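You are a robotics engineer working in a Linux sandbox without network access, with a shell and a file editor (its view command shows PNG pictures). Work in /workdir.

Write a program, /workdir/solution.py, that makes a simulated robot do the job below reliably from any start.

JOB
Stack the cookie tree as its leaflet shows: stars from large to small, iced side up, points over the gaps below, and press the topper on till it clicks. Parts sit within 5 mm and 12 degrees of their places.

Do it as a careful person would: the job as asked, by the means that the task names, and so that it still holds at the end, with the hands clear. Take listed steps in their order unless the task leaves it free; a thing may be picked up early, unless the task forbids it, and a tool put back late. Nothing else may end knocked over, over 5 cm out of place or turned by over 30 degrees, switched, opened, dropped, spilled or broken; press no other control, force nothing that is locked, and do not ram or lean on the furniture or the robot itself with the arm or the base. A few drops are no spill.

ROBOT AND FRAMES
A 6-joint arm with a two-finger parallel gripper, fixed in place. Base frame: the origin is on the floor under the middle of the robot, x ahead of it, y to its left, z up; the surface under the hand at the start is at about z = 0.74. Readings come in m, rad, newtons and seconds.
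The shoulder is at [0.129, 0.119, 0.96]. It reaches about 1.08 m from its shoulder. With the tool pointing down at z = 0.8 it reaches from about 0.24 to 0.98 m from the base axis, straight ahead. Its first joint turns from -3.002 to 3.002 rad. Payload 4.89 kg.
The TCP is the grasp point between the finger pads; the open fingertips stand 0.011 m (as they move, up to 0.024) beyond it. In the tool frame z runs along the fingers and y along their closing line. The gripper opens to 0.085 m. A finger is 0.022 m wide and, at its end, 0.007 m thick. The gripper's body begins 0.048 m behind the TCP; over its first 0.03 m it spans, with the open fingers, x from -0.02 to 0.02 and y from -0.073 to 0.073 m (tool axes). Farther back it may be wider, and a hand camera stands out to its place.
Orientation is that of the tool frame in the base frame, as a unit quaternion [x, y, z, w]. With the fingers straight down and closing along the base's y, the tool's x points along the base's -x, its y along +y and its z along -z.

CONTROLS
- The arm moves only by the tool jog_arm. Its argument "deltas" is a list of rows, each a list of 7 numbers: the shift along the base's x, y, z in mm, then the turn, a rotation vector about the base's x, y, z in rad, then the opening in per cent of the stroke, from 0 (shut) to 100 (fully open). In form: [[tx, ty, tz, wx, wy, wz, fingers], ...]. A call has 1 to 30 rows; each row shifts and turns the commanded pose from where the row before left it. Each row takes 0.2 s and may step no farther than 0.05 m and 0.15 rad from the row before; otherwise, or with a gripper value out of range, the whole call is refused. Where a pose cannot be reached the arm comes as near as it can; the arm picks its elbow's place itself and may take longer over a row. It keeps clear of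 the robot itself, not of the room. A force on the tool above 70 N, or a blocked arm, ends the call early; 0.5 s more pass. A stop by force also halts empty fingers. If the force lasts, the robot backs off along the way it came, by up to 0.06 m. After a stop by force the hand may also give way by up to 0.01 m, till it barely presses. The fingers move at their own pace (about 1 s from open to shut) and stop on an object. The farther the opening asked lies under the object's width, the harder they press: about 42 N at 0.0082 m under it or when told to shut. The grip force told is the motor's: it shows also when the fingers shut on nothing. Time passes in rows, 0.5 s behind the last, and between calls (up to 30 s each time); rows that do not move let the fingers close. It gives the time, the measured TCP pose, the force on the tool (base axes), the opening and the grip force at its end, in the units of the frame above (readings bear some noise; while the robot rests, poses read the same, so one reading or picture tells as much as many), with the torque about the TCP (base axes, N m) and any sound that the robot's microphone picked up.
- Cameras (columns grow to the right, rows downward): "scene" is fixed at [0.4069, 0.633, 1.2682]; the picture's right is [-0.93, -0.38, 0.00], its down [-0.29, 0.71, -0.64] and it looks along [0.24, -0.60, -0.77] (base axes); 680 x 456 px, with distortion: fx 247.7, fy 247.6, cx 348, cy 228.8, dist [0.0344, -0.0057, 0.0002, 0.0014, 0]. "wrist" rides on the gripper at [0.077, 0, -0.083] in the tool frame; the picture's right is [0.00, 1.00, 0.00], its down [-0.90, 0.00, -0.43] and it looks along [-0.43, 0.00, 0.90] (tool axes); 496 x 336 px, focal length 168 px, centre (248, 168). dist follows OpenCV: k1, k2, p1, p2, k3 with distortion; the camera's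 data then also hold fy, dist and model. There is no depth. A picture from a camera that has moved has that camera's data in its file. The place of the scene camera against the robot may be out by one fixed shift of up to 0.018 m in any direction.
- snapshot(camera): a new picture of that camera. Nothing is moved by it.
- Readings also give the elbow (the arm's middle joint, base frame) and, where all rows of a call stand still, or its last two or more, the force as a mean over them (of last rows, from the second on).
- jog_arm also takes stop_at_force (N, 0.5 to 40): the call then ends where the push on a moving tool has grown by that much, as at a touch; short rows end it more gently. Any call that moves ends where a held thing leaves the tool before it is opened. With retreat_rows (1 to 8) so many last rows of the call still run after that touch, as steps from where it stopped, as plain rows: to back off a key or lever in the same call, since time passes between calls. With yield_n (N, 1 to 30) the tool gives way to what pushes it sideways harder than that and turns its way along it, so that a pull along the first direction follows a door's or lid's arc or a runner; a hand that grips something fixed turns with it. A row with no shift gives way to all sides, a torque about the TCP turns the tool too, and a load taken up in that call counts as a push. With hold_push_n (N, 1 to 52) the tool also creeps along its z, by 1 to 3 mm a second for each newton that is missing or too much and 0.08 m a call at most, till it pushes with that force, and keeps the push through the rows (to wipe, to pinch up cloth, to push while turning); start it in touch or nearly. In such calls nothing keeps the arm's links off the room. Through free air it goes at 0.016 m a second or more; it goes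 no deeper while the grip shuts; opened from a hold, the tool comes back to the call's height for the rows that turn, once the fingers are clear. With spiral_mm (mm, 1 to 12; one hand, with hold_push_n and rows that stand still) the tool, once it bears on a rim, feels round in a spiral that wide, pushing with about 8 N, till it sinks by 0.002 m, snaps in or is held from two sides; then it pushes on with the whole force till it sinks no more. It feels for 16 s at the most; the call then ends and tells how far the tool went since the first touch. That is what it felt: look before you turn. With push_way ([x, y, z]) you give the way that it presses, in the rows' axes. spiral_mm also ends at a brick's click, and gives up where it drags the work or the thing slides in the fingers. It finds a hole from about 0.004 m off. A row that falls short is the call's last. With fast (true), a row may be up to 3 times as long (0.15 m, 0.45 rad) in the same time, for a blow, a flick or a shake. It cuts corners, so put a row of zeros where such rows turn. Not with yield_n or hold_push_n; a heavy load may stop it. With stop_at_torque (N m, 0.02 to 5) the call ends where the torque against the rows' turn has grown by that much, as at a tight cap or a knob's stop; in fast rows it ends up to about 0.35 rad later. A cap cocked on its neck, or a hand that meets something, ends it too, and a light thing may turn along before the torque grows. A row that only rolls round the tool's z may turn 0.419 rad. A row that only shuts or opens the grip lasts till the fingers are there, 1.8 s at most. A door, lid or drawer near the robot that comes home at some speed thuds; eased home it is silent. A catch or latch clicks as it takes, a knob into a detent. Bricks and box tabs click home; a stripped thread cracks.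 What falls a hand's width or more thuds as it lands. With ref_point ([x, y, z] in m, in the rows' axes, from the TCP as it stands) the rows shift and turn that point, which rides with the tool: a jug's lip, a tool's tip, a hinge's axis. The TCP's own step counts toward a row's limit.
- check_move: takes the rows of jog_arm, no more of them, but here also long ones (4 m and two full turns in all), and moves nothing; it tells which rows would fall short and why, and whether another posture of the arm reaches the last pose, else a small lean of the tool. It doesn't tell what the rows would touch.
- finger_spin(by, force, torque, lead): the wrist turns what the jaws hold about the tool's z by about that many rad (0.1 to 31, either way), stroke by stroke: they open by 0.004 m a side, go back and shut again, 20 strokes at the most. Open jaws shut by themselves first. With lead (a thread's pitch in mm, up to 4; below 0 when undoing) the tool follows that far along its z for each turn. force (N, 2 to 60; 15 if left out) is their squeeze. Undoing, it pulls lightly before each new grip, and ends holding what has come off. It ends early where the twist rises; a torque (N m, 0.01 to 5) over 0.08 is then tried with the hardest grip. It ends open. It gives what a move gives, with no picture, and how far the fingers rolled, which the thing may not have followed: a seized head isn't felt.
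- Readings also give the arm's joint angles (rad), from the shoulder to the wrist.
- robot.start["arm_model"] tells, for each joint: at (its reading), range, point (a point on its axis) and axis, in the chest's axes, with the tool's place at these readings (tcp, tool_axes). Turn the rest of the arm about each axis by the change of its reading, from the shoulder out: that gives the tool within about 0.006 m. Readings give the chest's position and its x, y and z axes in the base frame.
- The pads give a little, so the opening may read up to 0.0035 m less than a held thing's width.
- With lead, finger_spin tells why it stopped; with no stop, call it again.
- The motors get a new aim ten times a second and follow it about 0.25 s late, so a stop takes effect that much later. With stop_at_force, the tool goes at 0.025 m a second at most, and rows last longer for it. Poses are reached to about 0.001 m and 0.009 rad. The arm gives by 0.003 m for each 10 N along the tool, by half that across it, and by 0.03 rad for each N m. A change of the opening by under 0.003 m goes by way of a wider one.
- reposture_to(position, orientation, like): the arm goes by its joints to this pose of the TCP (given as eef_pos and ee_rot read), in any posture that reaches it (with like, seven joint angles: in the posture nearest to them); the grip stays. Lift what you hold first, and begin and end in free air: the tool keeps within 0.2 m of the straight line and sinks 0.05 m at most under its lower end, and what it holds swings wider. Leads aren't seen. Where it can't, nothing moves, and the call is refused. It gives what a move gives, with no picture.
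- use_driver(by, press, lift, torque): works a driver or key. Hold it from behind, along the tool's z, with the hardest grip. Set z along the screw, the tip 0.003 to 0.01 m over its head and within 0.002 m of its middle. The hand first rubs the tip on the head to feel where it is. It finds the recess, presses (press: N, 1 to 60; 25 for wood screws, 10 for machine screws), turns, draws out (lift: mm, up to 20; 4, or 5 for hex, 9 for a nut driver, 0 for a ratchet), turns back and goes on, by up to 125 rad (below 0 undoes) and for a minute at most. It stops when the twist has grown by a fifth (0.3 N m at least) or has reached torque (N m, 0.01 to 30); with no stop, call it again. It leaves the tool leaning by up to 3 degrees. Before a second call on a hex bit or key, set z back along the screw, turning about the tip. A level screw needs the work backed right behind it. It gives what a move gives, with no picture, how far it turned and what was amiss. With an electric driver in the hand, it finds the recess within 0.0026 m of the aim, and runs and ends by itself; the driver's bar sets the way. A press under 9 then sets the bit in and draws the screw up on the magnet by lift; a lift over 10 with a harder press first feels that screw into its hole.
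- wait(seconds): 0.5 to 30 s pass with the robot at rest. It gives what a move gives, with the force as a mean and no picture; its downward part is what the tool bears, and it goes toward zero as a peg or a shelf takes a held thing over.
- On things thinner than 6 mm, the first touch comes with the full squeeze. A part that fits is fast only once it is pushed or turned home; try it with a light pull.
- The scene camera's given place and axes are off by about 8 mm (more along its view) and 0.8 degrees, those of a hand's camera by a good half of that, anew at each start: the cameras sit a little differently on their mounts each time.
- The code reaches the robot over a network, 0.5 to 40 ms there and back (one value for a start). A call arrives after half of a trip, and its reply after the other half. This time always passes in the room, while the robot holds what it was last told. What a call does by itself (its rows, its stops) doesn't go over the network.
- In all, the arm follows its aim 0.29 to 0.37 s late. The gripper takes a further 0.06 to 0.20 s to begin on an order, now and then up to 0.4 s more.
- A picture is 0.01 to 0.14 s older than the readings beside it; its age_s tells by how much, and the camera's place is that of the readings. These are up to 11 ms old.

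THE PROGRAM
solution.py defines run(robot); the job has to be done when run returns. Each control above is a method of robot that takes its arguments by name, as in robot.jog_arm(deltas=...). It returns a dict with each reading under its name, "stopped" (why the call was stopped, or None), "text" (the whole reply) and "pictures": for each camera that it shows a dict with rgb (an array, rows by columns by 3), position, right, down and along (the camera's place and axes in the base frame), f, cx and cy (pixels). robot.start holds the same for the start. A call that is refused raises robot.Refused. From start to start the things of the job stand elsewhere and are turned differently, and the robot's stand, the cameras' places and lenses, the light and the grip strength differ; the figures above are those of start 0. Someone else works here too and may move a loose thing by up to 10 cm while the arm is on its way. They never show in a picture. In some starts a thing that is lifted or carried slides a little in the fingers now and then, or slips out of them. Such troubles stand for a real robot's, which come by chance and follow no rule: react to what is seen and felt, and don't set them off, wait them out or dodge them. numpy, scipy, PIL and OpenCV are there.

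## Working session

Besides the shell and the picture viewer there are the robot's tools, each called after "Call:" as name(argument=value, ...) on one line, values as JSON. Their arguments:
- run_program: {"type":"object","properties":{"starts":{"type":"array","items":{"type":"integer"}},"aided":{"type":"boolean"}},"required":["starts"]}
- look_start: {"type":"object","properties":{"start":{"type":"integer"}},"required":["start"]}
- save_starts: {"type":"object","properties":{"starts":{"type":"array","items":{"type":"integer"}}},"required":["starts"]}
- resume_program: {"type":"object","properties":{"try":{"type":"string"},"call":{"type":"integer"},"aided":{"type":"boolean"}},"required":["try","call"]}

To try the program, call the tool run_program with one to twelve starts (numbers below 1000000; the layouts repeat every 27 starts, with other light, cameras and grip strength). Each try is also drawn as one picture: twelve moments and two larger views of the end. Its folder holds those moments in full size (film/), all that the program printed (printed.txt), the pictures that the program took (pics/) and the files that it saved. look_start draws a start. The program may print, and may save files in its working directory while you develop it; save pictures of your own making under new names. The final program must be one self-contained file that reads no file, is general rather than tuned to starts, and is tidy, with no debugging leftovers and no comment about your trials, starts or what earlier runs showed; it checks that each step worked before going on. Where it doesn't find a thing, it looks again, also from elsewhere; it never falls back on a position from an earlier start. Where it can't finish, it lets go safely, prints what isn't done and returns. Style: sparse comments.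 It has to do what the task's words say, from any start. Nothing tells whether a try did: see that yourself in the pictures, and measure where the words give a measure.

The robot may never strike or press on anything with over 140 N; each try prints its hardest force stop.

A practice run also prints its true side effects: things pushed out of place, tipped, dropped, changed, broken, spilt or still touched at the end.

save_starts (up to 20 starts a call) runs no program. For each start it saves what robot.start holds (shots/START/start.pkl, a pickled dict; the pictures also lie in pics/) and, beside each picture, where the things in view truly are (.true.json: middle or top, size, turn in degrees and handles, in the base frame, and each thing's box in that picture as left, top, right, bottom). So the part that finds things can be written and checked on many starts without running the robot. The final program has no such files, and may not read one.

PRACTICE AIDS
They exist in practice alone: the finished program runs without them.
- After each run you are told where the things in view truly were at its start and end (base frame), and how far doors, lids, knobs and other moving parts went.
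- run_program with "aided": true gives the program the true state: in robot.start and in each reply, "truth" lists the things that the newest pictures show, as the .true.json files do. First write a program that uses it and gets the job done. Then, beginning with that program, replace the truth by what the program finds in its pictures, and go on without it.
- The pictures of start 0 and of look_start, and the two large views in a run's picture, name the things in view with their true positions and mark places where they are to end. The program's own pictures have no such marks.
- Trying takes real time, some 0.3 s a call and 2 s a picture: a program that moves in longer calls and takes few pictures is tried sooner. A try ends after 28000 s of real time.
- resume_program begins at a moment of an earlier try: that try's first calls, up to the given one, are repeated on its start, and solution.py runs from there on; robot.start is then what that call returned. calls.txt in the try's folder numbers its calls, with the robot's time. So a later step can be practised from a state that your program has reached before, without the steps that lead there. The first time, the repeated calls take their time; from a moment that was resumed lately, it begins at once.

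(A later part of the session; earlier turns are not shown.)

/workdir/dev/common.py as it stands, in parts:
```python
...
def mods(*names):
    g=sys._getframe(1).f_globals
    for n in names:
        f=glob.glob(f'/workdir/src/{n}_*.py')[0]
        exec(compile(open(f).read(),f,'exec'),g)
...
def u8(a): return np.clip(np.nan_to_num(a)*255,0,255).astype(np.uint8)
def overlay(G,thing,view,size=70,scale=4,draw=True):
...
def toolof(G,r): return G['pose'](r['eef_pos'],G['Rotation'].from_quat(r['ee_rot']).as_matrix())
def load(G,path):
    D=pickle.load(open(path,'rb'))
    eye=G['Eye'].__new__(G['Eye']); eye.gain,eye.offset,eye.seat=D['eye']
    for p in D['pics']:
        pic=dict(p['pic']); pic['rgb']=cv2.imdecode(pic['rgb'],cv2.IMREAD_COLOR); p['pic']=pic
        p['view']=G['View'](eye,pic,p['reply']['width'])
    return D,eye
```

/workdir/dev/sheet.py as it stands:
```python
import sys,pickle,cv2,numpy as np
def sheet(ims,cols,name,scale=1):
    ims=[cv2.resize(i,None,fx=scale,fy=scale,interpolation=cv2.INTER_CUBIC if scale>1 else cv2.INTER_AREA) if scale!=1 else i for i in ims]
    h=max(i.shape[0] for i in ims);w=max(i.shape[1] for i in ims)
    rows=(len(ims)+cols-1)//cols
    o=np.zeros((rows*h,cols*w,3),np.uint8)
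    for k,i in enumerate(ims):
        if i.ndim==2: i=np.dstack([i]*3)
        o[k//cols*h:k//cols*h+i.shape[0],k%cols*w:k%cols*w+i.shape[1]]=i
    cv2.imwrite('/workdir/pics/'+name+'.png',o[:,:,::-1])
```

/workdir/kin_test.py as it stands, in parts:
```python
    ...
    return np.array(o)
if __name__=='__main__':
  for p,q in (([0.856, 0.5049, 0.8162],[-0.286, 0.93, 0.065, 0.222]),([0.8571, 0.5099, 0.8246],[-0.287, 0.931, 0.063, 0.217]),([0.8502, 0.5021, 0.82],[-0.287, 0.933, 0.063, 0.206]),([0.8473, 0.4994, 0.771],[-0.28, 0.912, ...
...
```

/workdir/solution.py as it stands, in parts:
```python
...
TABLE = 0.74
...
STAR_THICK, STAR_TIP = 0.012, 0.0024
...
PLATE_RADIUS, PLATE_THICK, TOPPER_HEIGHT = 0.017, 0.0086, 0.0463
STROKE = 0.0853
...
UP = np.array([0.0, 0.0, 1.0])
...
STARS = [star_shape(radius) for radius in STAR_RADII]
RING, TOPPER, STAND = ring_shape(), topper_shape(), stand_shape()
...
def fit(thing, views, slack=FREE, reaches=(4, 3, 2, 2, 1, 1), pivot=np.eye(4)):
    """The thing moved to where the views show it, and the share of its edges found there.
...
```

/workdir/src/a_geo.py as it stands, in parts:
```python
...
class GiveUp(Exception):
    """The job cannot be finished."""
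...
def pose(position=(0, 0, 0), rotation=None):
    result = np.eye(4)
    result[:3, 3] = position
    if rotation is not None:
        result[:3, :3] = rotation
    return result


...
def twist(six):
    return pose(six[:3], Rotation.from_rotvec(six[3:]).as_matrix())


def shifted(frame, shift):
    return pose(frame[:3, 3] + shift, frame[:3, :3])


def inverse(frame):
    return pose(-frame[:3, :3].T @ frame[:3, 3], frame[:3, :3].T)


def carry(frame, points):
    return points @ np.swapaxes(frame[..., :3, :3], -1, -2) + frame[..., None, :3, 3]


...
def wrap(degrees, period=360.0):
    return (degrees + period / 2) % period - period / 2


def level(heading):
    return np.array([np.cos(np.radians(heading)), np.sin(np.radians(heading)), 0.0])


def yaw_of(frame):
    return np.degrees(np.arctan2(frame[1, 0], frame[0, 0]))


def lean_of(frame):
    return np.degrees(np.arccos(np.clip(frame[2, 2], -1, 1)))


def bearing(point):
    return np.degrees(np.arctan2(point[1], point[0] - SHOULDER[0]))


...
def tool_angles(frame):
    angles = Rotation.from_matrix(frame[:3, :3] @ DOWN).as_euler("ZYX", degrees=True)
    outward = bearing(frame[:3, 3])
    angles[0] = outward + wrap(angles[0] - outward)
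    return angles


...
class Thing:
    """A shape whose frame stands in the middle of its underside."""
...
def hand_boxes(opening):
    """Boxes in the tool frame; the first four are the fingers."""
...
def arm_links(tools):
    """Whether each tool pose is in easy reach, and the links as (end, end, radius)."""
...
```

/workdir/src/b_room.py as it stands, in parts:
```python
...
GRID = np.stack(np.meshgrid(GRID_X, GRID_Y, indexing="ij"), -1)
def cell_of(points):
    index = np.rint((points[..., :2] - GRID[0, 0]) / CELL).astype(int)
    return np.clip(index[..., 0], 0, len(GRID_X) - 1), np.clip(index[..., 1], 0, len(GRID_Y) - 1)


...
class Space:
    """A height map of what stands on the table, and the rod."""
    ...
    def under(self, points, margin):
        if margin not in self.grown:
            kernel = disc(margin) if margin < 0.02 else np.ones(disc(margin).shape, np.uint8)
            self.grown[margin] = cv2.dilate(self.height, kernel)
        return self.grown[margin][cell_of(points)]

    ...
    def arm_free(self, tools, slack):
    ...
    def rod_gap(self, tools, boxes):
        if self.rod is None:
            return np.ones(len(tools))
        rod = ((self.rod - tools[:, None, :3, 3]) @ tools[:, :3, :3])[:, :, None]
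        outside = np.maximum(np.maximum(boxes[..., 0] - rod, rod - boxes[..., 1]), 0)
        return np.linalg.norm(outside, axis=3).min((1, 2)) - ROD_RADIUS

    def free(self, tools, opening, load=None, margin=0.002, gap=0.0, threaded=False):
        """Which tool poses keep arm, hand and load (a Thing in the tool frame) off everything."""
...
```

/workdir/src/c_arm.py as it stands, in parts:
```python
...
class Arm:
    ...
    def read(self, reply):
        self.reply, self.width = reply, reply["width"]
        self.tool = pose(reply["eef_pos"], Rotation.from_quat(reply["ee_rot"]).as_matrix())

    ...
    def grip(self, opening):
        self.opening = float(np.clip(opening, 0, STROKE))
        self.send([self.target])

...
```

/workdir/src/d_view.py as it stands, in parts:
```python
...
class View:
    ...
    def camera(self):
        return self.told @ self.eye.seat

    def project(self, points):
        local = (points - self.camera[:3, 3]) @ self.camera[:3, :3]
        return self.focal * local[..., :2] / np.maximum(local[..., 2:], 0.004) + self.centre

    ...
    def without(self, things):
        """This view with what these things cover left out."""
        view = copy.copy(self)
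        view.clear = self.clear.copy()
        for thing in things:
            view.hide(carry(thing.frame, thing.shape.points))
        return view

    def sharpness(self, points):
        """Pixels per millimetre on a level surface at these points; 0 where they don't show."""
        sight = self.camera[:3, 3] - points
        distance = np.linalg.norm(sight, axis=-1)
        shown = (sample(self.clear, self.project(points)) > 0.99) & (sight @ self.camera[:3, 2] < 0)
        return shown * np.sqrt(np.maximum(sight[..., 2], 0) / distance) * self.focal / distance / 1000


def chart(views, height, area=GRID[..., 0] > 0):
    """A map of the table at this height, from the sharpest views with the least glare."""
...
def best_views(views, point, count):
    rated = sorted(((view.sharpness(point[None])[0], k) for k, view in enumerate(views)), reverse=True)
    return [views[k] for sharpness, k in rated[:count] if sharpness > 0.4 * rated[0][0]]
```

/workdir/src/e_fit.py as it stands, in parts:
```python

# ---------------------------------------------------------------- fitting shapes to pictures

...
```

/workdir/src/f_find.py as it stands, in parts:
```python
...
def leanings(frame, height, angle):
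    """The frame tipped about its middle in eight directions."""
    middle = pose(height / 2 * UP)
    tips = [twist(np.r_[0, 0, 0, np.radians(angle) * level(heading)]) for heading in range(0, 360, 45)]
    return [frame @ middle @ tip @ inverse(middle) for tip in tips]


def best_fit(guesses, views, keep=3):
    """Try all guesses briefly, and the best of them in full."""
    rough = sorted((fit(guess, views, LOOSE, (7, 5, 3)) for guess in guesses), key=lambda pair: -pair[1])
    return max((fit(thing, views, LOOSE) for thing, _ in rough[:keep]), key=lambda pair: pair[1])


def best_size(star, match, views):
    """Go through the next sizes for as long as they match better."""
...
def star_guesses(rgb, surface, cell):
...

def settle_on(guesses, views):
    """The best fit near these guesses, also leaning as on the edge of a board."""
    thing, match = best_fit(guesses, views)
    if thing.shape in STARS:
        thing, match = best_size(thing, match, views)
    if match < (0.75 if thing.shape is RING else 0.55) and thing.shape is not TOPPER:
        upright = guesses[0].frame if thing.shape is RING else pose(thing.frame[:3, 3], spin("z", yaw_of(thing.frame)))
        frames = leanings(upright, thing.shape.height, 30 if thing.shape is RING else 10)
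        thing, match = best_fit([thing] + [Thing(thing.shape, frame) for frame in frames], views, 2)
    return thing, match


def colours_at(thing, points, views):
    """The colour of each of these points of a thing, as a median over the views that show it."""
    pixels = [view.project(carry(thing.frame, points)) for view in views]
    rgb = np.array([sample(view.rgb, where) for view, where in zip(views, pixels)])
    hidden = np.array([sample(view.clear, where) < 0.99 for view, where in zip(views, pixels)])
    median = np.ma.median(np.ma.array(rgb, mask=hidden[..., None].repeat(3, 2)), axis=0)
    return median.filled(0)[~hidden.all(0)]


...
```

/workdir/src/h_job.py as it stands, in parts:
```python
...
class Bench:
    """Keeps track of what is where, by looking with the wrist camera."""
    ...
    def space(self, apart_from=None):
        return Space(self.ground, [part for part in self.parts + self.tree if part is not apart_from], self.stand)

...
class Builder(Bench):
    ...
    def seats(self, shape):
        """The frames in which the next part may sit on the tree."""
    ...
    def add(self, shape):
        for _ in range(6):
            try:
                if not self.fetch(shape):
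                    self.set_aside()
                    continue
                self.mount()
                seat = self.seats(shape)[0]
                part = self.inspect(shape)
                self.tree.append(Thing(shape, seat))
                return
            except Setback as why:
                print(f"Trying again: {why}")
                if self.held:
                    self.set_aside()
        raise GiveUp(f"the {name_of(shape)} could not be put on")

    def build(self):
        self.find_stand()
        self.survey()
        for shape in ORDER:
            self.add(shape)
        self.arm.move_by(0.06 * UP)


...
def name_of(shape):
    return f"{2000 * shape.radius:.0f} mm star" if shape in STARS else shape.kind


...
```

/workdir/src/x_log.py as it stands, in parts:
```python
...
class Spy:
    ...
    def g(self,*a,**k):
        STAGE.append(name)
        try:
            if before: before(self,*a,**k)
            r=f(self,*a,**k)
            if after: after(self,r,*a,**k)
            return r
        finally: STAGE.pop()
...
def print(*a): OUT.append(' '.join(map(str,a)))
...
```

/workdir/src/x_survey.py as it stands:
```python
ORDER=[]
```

```bash
cd /workdir && cat > dev/t15.py <<'E'
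from common import *
mods('a','b','d','e','f'); G=globals()
ims=[]
for s in (1,3,15,23,25,26):
    D,eye=load(G,f'surveys/{s}.pkl'); F=D['first']; st=Thing(STAND,F['stand'])
    V=[p['view'].without([st]) for p in D['pics'][1:]]
    T={round(t['size'][0],3):t for p in D['pics'] for t in p['truth'] if t['name']=='star cookie'}
    N=pickle.load(open(f'surveys/new{s}.pkl','rb'))
    smooth=cv2.GaussianBlur(F['surface'],(0,0),4); rgb,_=chart(V,smooth+STAR_THICK,N['area'])
    for k,r,f in N['parts']:
        if k!='star': continue
        t=min(T.values(),key=lambda t:np.linalg.norm(t['centre'][:2]-f[:2,3]))
        if abs(t['size'][0]-2*r)>.003 and np.linalg.norm(t['centre'][:2]-f[:2,3])<.05:
            vs=best_views(V,f[:3,3],4)
            print(s,t['size'][0],t['centre'],t['tilt'],'as',2*r,f[:3,3],'%.0f'%lean_of(f),['%.2f'%v.sharpness(f[None,:3,3])[0] for v in vs])
            c=cell_of(f[:3,3]); gs=star_guesses(rgb,smooth,c); print('   guesses',[(g.shape.radius*2,g.frame[:3,3],'%.0f'%wrap(yaw_of(g.frame)-t['yaw'],60)) for g in gs])
            ims.append(cv2.resize(u8(rgb[c[0]-40:c[0]+40,c[1]-40:c[1]+40]),None,fx=3,fy=3))
            ims+= [overlay(G,Thing(STARS[int(round((.057-r)/.005))],f),v,80,3) for v in vs[:3]]
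sheet(ims,4,'s6')
E
python3 dev/t15.py
```

```text
1 0.104 [1.032, -0.283, 0.751] 6 as 0.094 [ 1.0285 -0.2848  0.7455] 7 ['0.39', '0.23', '0.21', '0.19']
   guesses [(0.114, array([ 1.03 , -0.282,  0.74 ]), '0'), (0.10400000000000001, array([ 1.03 , -0.282,  0.74 ]), '0')]
3 0.074 [0.589, -0.178, 0.751] 8 as 0.064 [ 0.5901 -0.1753  0.7456] 11 ['0.45', '0.41', '0.31', '0.21']
   guesses [(0.07400000000000001, array([ 0.59 , -0.178,  0.74 ]), '-2'), (0.084, array([ 0.59 , -0.178,  0.74 ]), '-2')]
15 0.074 [0.632, -0.292, 0.752] 10 as 0.054000000000000006 [ 0.6311 -0.2889  0.7471] 9 ['0.43', '0.34', '0.24', '0.19']
   guesses [(0.07400000000000001, array([ 0.63 , -0.29 ,  0.741]), '-1'), (0.084, array([ 0.63 , -0.29 ,  0.741]), '-1')]
23 0.094 [0.711, -0.171, 0.751] 6 as 0.084 [ 0.7117 -0.1684  0.7453] 7 ['0.44', '0.37', '0.28', '0.27']
   guesses [(0.094, array([ 0.71, -0.17,  0.74]), '-1'), (0.10400000000000001, array([ 0.71, -0.17,  0.74]), '-1')]
25 0.104 [0.957, -0.3, 0.753] 8 as 0.114 [ 0.9579 -0.3004  0.746 ] 10 ['0.42', '0.27', '0.22', '0.21']
   guesses [(0.114, array([ 0.958, -0.3  ,  0.741]), '-2'), (0.10400000000000001, array([ 0.956, -0.3  ,  0.741]), '-2')]
26 0.104 [0.96, -0.141, 0.753] 8 as 0.114 [ 0.9602 -0.1427  0.7461] 11 ['0.43', '0.25', '0.24', '0.24']
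   guesses [(0.114, array([ 0.96  , -0.142 ,  0.7421]), '3'), (0.10400000000000001, array([ 0.96  , -0.142 ,  0.7421]), '-3')]
```

View /workdir/pics/s6.png

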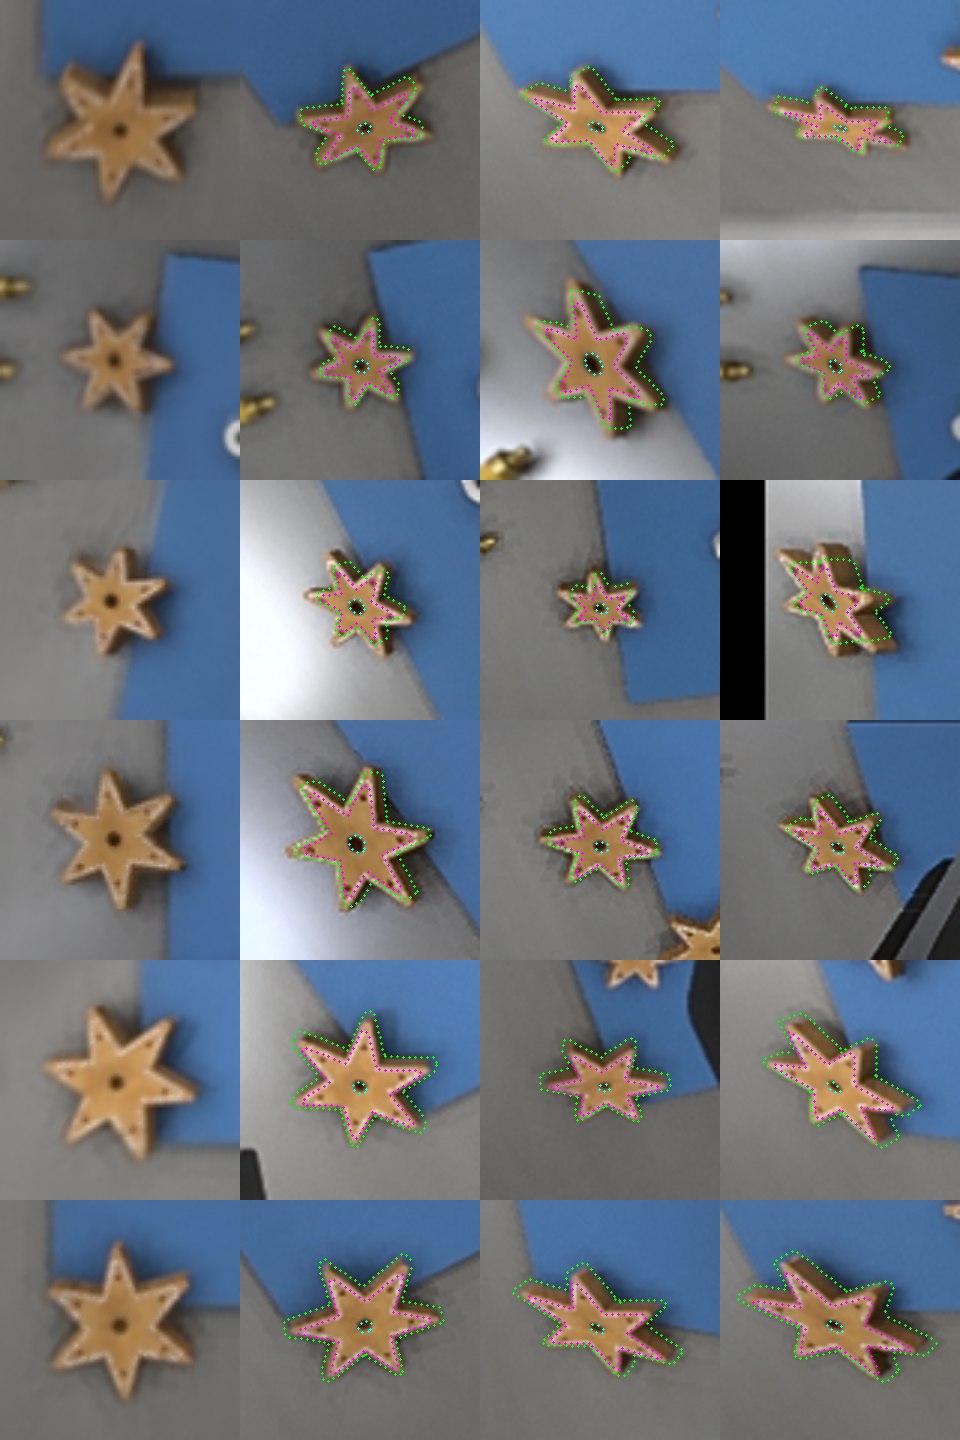

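```bash
cd /workdir && python3 - <<'E'
s=open('src/f_find.py').read()
a=s.index('def settle_on'); b=s.index('def colours_at')
s=s[:a]+'''def settle_on(guesses, views):
    """The best fit near these guesses, also leaning as on the edge of a board."""
    thing, match = best_fit(guesses, views)
    if match < (0.75 if thing.shape is RING else 0.6) and thing.shape is not TOPPER:
        leaning = [Thing(guess.shape, frame) for guess in guesses for frame in
                   leanings(guess.frame, guess.shape.height, 30 if guess.shape is RING else 9)]
        thing, match = best_fit([thing] + leaning, views)
    return best_size(thing, match, views) if thing.shape in STARS else (thing, match)


'''+s[b:]
s=s.replace('''    """The frame tipped about its middle in eight directions."""
    middle = pose(height / 2 * UP)
    tips = [twist(np.r_[0, 0, 0, np.radians(angle) * level(heading)]) for heading in range(0, 360, 45)]
''','''    """The frame raised a little and tipped about its middle in six directions."""
    middle = pose(height / 2 * UP)
    tips = [twist(np.r_[0.002 * UP, np.radians(angle) * level(heading)]) for heading in range(0, 360, 60)]
''')
open('src/f_find.py','w').write(s)
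E
export OMP_NUM_THREADS=1; python3 dev/t13.py 0 1 2 3 4 6 7 8 9 10 11 12 > /tmp/a.txt & python3 dev/t13.py 15 16 17 18 19 20 21 22 23 24 25 26 > /tmp/b.txt; wait; cat /tmp/a.txt /tmp/b.txt | cut -c1-200 | grep -v "17 rings 8 stars 8"; grep -o "cpu.*" /tmp/a.txt | tr '\n' ' '
```

```text
star [0.3688 0.7    0.418 ] [0.8385 1.     0.5499]
ring [0.6094 0.6396 0.    ] [0.8901 0.9615 0.    ]
topper [0.5326 1.     0.6977] [0.7257 1.     0.7347]
star [0.3384 0.7333 0.4323] [0.8063 1.     0.5352]
ring [0.516  0.6374 0.    ] [0.905  0.9555 0.    ]
topper [0.4355 1.     0.6983] [0.7287 1.     0.7357]
cpu 1.6 5.2 cpu 1.7 5.7 cpu 1.6 4.9 cpu 1.5 6.2 cpu 1.4 4.4 cpu 1.5 7.5 cpu 1.5 5.7 cpu 1.5 5.4 cpu 1.5 5.4 cpu 1.6 5.5 cpu 1.4 4.4 cpu 1.6 6.9 
```

```bash
cd /workdir && cat > dev/dry.py <<'E'
from common import *
mods('a','b','c','d','e','f','g','h'); G=globals()
class Fake:
    Refused=ValueError
    def __init__(s,tool):
        s.tool=tool; s.block=0; s.w=STROKE; s.t=0; s.n=0; s.start=s.reply()
    def reply(s): return dict(eef_pos=s.tool[:3,3].copy(),ee_rot=Rotation.from_matrix(s.tool[:3,:3]).as_quat(),width=s.w,text='click' if s.block==PLATE_THICK and s.tool[2,3]<.99 else '',stopped=None,contact_force=[0,0,0],time_s=s.t)
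    def jog_arm(s,deltas,**k):
        assert len(deltas)<=30
        for r in deltas:
            assert np.linalg.norm(r[:3])<=50 and np.linalg.norm(r[3:6])<=.15,r
            s.tool=pose(s.tool[:3,3]+np.array(r[:3])/1000,Rotation.from_rotvec(r[3:6]).as_matrix()@s.tool[:3,:3]); s.w=max(r[6]/100*STROKE,s.block)
        s.t+=.2*len(deltas)+.5; s.n+=1
        return s.reply()
class Dry(Builder):
    def look(s): return None
    def confirm(s,part,views): s.nviews.append(len(views)); return True
    def confirm_stand(s,views): s.nviews.append(len(views)); return True
    def survey(s,*a): s.note.append('SURVEY')
    def find_stand(s): pass
    def inspect(s,shape): return Thing(shape,s.seats(shape)[0])
    def slid(s,*a): return False
    def take(s,part,grip,tool):
        s.robot.block=grip.width; s.note.append('%s:%d/%d'%(name_of(part.shape).split()[0][:3],grip.style[0],grip.style[2]*1000)+('' if abs(h:=tool_angles(tool)[0]-bearing(tool[:3,3]))<70 else '<%d>'%h)); super().take(part,grip,tool)
    def let_go(s): s.robot.block=0; super().let_go()
    def set_aside(s,*a,**k): s.note.append('ASIDE'); super().set_aside(*a,**k)
class Eye:
    def __init__(s,*a): pass
def make(n):
    F=pickle.load(open(f'/workdir/surveys/{n}.pkl','rb'))['first']
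    if os.path.exists(f'/workdir/surveys/new{n}.pkl'):
        N=pickle.load(open(f'/workdir/surveys/new{n}.pkl','rb')); parts=[Thing({'ring':RING,'topper':TOPPER}.get(k) or STARS[int(round((.057-r)/.005))],f) for k,r,f in N['parts']]
        leaf,area=N['leaflet'],N['area']; old=F['ground'].copy(); old[(F['leaflet']>TABLE)|(leaf>TABLE)]=TABLE
        known=Space(F['surface'],parts).under(GRID,.02)>F['surface']+.004; old[known]=TABLE
        ground=np.max([old,leaf,F['surface']],0)
    else:
        parts=[Thing([s for s in ORDER if name_of(s)==k][0],f) for k,f in F['parts']]; leaf,area,ground=F['leaflet'],F['area'],F['ground']
    r=Fake(F['tool']); r.start['pictures']={'wrist':None}
    b=Dry(r); b.note=[]; b.nviews=[]; b.surface,b.ground,b.area,b.leaflet,b.parts,b.stand=F['surface'],ground,area,leaf,parts,Thing(STAND,F['stand'])
    return b
if __name__=='__main__':
    import builtins
    for n in map(int,sys.argv[1:]):
        b=make(n); t=time.process_time()
        def print(*a): b.note.append('['+' '.join(map(str,a)).replace('Trying again: ','')+']')
        try: b.build()
        except (GiveUp,Setback) as e: b.note.append('GIVEUP '+str(e))
        odd=[x for x in b.note if not(':' in x and '<' not in x and x.endswith('/1') and x[0]!='[')]
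        builtins.print(n,len(b.tree),'t%.0f cpu%.0f'%(b.robot.t,time.process_time()-t),'single',b.nviews.count(1),' '.join(odd)[:330],flush=True)
E
cat > dry.sh <<'E'
cd /workdir; export OMP_NUM_THREADS=1
python3 dev/dry.py 0 1 2 3 4 6 7 8 9 10 11 12 $X1 > /tmp/a.txt 2>&1 & python3 dev/dry.py 15 16 17 18 19 20 21 22 23 24 25 26 $X2 > /tmp/b.txt 2>&1; wait; cat /tmp/a.txt /tmp/b.txt
E
time bash dry.sh
```

```text
0 14 t494 cpu18 single 0 SURVEY [no free way for the hand] [no free way for the hand] [no free way for the hand] [no free way for the hand] [no free way for the hand] [no free way for the hand] GIVEUP the ring could not be put on
1 17 t579 cpu20 single 0 SURVEY rin:0/3 top:0/19
2 17 t575 cpu19 single 0 SURVEY 84:20/1<76> top:-12/19
3 17 t573 cpu18 single 0 SURVEY 84:20/1<-77> rin:20/1<84> top:0/19
4 17 t605 cpu16 single 0 SURVEY ASIDE top:0/19
6 10 t375 cpu17 single 0 SURVEY [no free way for the hand] [no free way for the hand] [no free way for the hand] [no free way for the hand] [no free way for the hand] [no free way for the hand] GIVEUP the ring could not be put on
7 17 t588 cpu18 single 0 SURVEY 74:20/1<-99> rin:0/3 top:0/19<-79>
8 17 t597 cpu17 single 0 SURVEY rin:20/1<-128> top:0/19<-78>
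9 17 t577 cpu16 single 0 SURVEY top:0/19
10 17 t576 cpu17 single 0 SURVEY rin:0/3 top:0/19<81>
11 17 t569 cpu18 single 0 SURVEY top:0/19<84>
12 17 t577 cpu18 single 0 SURVEY rin:20/1<81> rin:0/3 top:0/19
15 17 t588 cpu21 single 0 SURVEY 44:20/1<72> top:0/19
16 17 t586 cpu20 single 0 SURVEY rin:27/1<78> rin:27/1<-82> top:0/19<81>
17 17 t573 cpu19 single 0 SURVEY 94:20/1<70> 84:27/1<-88> top:0/19
18 17 t584 cpu19 single 0 SURVEY rin:20/1<97> top:0/19
19 17 t573 cpu16 single 0 SURVEY top:0/19
20 17 t589 cpu17 single 0 SURVEY rin:34/1<85> top:0/19
21 17 t582 cpu17 single 0 SURVEY rin:27/1<80> rin:27/1<108> rin:20/3 top:0/19
22 17 t584 cpu18 single 0 SURVEY rin:20/1<110> top:0/19
23 17 t607 cpu17 single 0 SURVEY rin:20/1<100> top:52/1<91> ASIDE top:0/19
24 17 t577 cpu18 single 0 SURVEY rin:20/1<113> top:0/19<76>
25 17 t572 cpu18 single 0 SURVEY top:0/19
26 17 t575 cpu19 single 0 SURVEY rin:27/3 44:20/3 top:0/19
real	3m48.667s
user	7m13.738s
sys	0m0.330s
```

```bash
cd /workdir && cat > dev/t17.py <<'E'
import dry
from dry import *
G=dry.G
def go(self,goal,opening=None,space=None):
    try: _go(self,goal,opening,space)
    except Setback:
        sp=self.space(); op=max(opening or 0,self.arm.width)
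        print('fail from',self.arm.tool[:3,3],tool_angles(self.arm.tool),'to',goal[:3,3],tool_angles(goal),opening,self.arm.width)
        for nm,p in(('start',self.arm.tool),('goal',goal)):
            print(nm,'easy',arm_links(p[None])[0],'arm',sp.arm_free(p[None],0),sp.arm_free(p[None],.01),'free',sp.free(p,op),sp.free(p,op,None,.004,.001),sp.free(p,op,None,.01,.01),'rodgap',sp.rod_gap(p[None],hand_boxes(op)))
            for dz in(.02,.04,.08,.12,.2,.28): q=shifted(p,dz*UP); print('   ',dz,arm_links(q[None])[0],sp.arm_free(q[None],.01),sp.free(q,op,None,.004,.001),sp.free(q,op,None,.01,.01),sp.rod_gap(q[None],hand_boxes(op)))
        raise GiveUp()
_go=Bench.go; Bench.go=go
for n in(0,6):
    b=make(n)
    try:b.build()
    except GiveUp: pass
E
python3 dev/t17.py
```

```text
fail from [0.8201 0.2149 0.8015] [ 19.0119 -15.       0.    ] to [0.8172 0.2122 0.8132] [ 69.0119 -21.2079  -4.4772] 0.038 0.08529999999999999
start easy [ True] arm [ True] [False] free [ True] [ True] [False] rodgap [0.0396]
    0.02 [ True] [ True] [ True] [ True] [0.0436]
    0.04 [ True] [ True] [ True] [ True] [0.046]
    0.08 [ True] [ True] [ True] [ True] [0.046]
    0.12 [ True] [ True] [ True] [ True] [0.0496]
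    0.2 [ True] [ True] [ True] [ True] [0.1043]
    0.28 [ True] [ True] [ True] [ True] [0.1507]
goal easy [ True] arm [ True] [ True] free [False] [False] [False] rodgap [0.0483]
    0.02 [ True] [ True] [ True] [False] [0.0483]
    0.04 [ True] [ True] [ True] [ True] [0.0483]
    0.08 [ True] [ True] [ True] [ True] [0.0483]
    0.12 [ True] [ True] [ True] [ True] [0.0507]
    0.2 [ True] [ True] [ True] [ True] [0.0796]
    0.28 [ True] [ True] [ True] [ True] [0.1389]
fail from [0.6062 0.3251 0.8104] [74.8494  0.      0.    ] to [0.601  0.32   0.8216] [ 24.8494 -32.1286   6.6062] 0.038 0.08529999999999999
start easy [ True] arm [ True] [ True] free [ True] [ True] [ True] rodgap [0.0403]
    0.02 [ True] [ True] [ True] [ True] [0.0403]
    0.04 [ True] [ True] [ True] [ True] [0.0403]
    0.08 [ True] [ True] [ True] [ True] [0.0435]
    0.12 [ True] [ True] [ True] [ True] [0.0682]
    0.2 [ True] [ True] [ True] [ True] [0.1241]
    0.28 [ True] [ True] [ True] [ True] [0.167]
goal easy [ True] arm [ True] [ True] free [False] [False] [False] rodgap [0.0471]
    0.02 [ True] [ True] [ True] [ True] [0.0471]
    0.04 [ True] [ True] [ True] [ True] [0.0471]
    0.08 [ True] [ True] [ True] [ True] [0.0471]
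    0.12 [ True] [ True] [ True] [ True] [0.0498]
    0.2 [ True] [ True] [ True] [ True] [0.082]
    0.28 [ True] [ True] [ True] [ True] [0.1491]
```

```bash
cd /workdir && cat > dev/t18.py <<'E'
from common import *
mods('a','b','d','e','f'); G=globals()
ORDER=[sh for st in STARS for sh in(RING,st)]+[TOPPER]
D,eye=load(G,sys.argv[1]+'/D.pkl'); ims=[]
for p in D['pics']:
    v=p['view']; tool=toolof(G,p['reply']); sh=ORDER[p['level']]
    if p['held']:
        th=Thing(sh,tool@p['held'][1])
        f,q=fit(th,[v],np.array([.004,.0005,.004,.01,.15,.02]),pivot=inverse(th.frame)@tool)
        a,b=(v.project(carry(t.frame,sh.points)) for t in(th,f))
        sc=v.focal/1000/np.linalg.norm(th.middle-v.camera[:3,3])
        print(p['n'],p['held'][0],'q%.2f'%q,'shift mm %.1f'%(np.linalg.norm(a-b,axis=1).mean()/sc),((b-a).mean(0)/sc).round(1),'3d',((f.middle-th.middle)*1000).round(1),'lean %.1f'%lean_of(f.frame))
        if len(ims)<16 and p['level'] in(0,1,2,5,9,10,12,13): ims.append(overlay(G,th,v,*((200,1.5) if sh is not RING and p['level']<11 else (100,3))))
sheet(ims,4,'s6')
E
python3 dev/t18.py runs/011_start0
```

```text
37 ring q0.63 shift mm 0.4 [0.2 0.3] 3d [-0.3 -0.2  0.6] lean 15.4
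39 ring q0.65 shift mm 0.5 [-0.1  0.4] 3d [ 0.  -0.1  0.4] lean 3.3
61 114 mm star q0.65 shift mm 0.7 [-0.1 -0.3] 3d [ 1.6  1.4 -1.5] lean 6.8
63 114 mm star q0.53 shift mm 0.9 [-0.3 -0.5] 3d [ 2.6 -0.3 -1.7] lean 0.6
89 ring q0.49 shift mm 0.9 [ 0.  -0.6] 3d [ 0.7  1.4 -2.1] lean 19.9
91 ring q0.64 shift mm 0.5 [-0.1  0.5] 3d [-0.4 -0.2  0.7] lean 2.7
110 104 mm star q0.54 shift mm 0.9 [ 0.2 -0.1] 3d [ 2.6 -0.5 -1.6] lean 0.7
112 104 mm star q0.58 shift mm 0.5 [0.1 0.1] 3d [ 1.6  1.  -0.9] lean 0.4
132 ring q0.78 shift mm 0.2 [ 0.  -0.1] 3d [-0.1 -0.2  0.1] lean 15.8
134 ring q0.64 shift mm 0.3 [-0.1 -0.3] 3d [ 0.1 -0.1 -0.4] lean 1.2
160 94 mm star q0.66 shift mm 1.1 [0.9 0.1] 3d [ 1.4  2.6 -1.5] lean 0.3
162 94 mm star q0.56 shift mm 1.1 [ 0.5 -0.2] 3d [ 3.2  0.5 -2. ] lean 1.3
185 ring q0.66 shift mm 0.3 [0.  0.1] 3d [-0.1 -0.   0.2] lean 16.4
187 ring q0.64 shift mm 0.2 [-0.   0.1] 3d [ 0.7  0.1 -0.2] lean 1.4
205 84 mm star q0.54 shift mm 0.9 [-0.1 -0.5] 3d [ 2.6 -0.9 -2.2] lean 1.2
207 84 mm star q0.60 shift mm 0.5 [-0.1 -0.2] 3d [ 2.1  1.1 -1.6] lean 0.2
231 ring q0.82 shift mm 0.3 [0.2 0.2] 3d [-0.2 -0.   0.3] lean 8.7
233 ring q0.79 shift mm 0.3 [-0.   0.1] 3d [-0.2 -0.1  0.2] lean 2.5
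252 74 mm star q0.60 shift mm 0.4 [ 0.1 -0.2] 3d [ 0.5  0.7 -0.9] lean 14.8
254 74 mm star q0.59 shift mm 0.7 [-0.1 -0.1] 3d [ 2.7 -0.1 -1.3] lean 1.0
275 ring q0.82 shift mm 0.2 [-0.  -0.1] 3d [-0.1 -0.2  0. ] lean 8.0
277 ring q0.78 shift mm 0.4 [ 0.1 -0.4] 3d [-0.6 -0.1 -0.1] lean 1.6
299 64 mm star q0.56 shift mm 2.9 [-0.3 -2.8] 3d [ 1.6 -0.7 -4.8] lean 12.9
301 64 mm star q0.51 shift mm 3.0 [ 0.1 -3. ] 3d [ 2.5  1.5 -4.4] lean 1.4
329 ring q0.84 shift mm 0.3 [ 0.1 -0. ] 3d [-0.1 -0.   0. ] lean 2.7
331 ring q0.88 shift mm 0.4 [-0.2  0.2] 3d [ 0.5 -0.1 -0.1] lean 2.8
351 54 mm star q0.64 shift mm 0.3 [0.1 0.1] 3d [ 1.5  1.6 -1.5] lean 0.7
353 54 mm star q0.56 shift mm 0.4 [0.1 0. ] 3d [ 2.2  0.1 -1.7] lean 0.3
```

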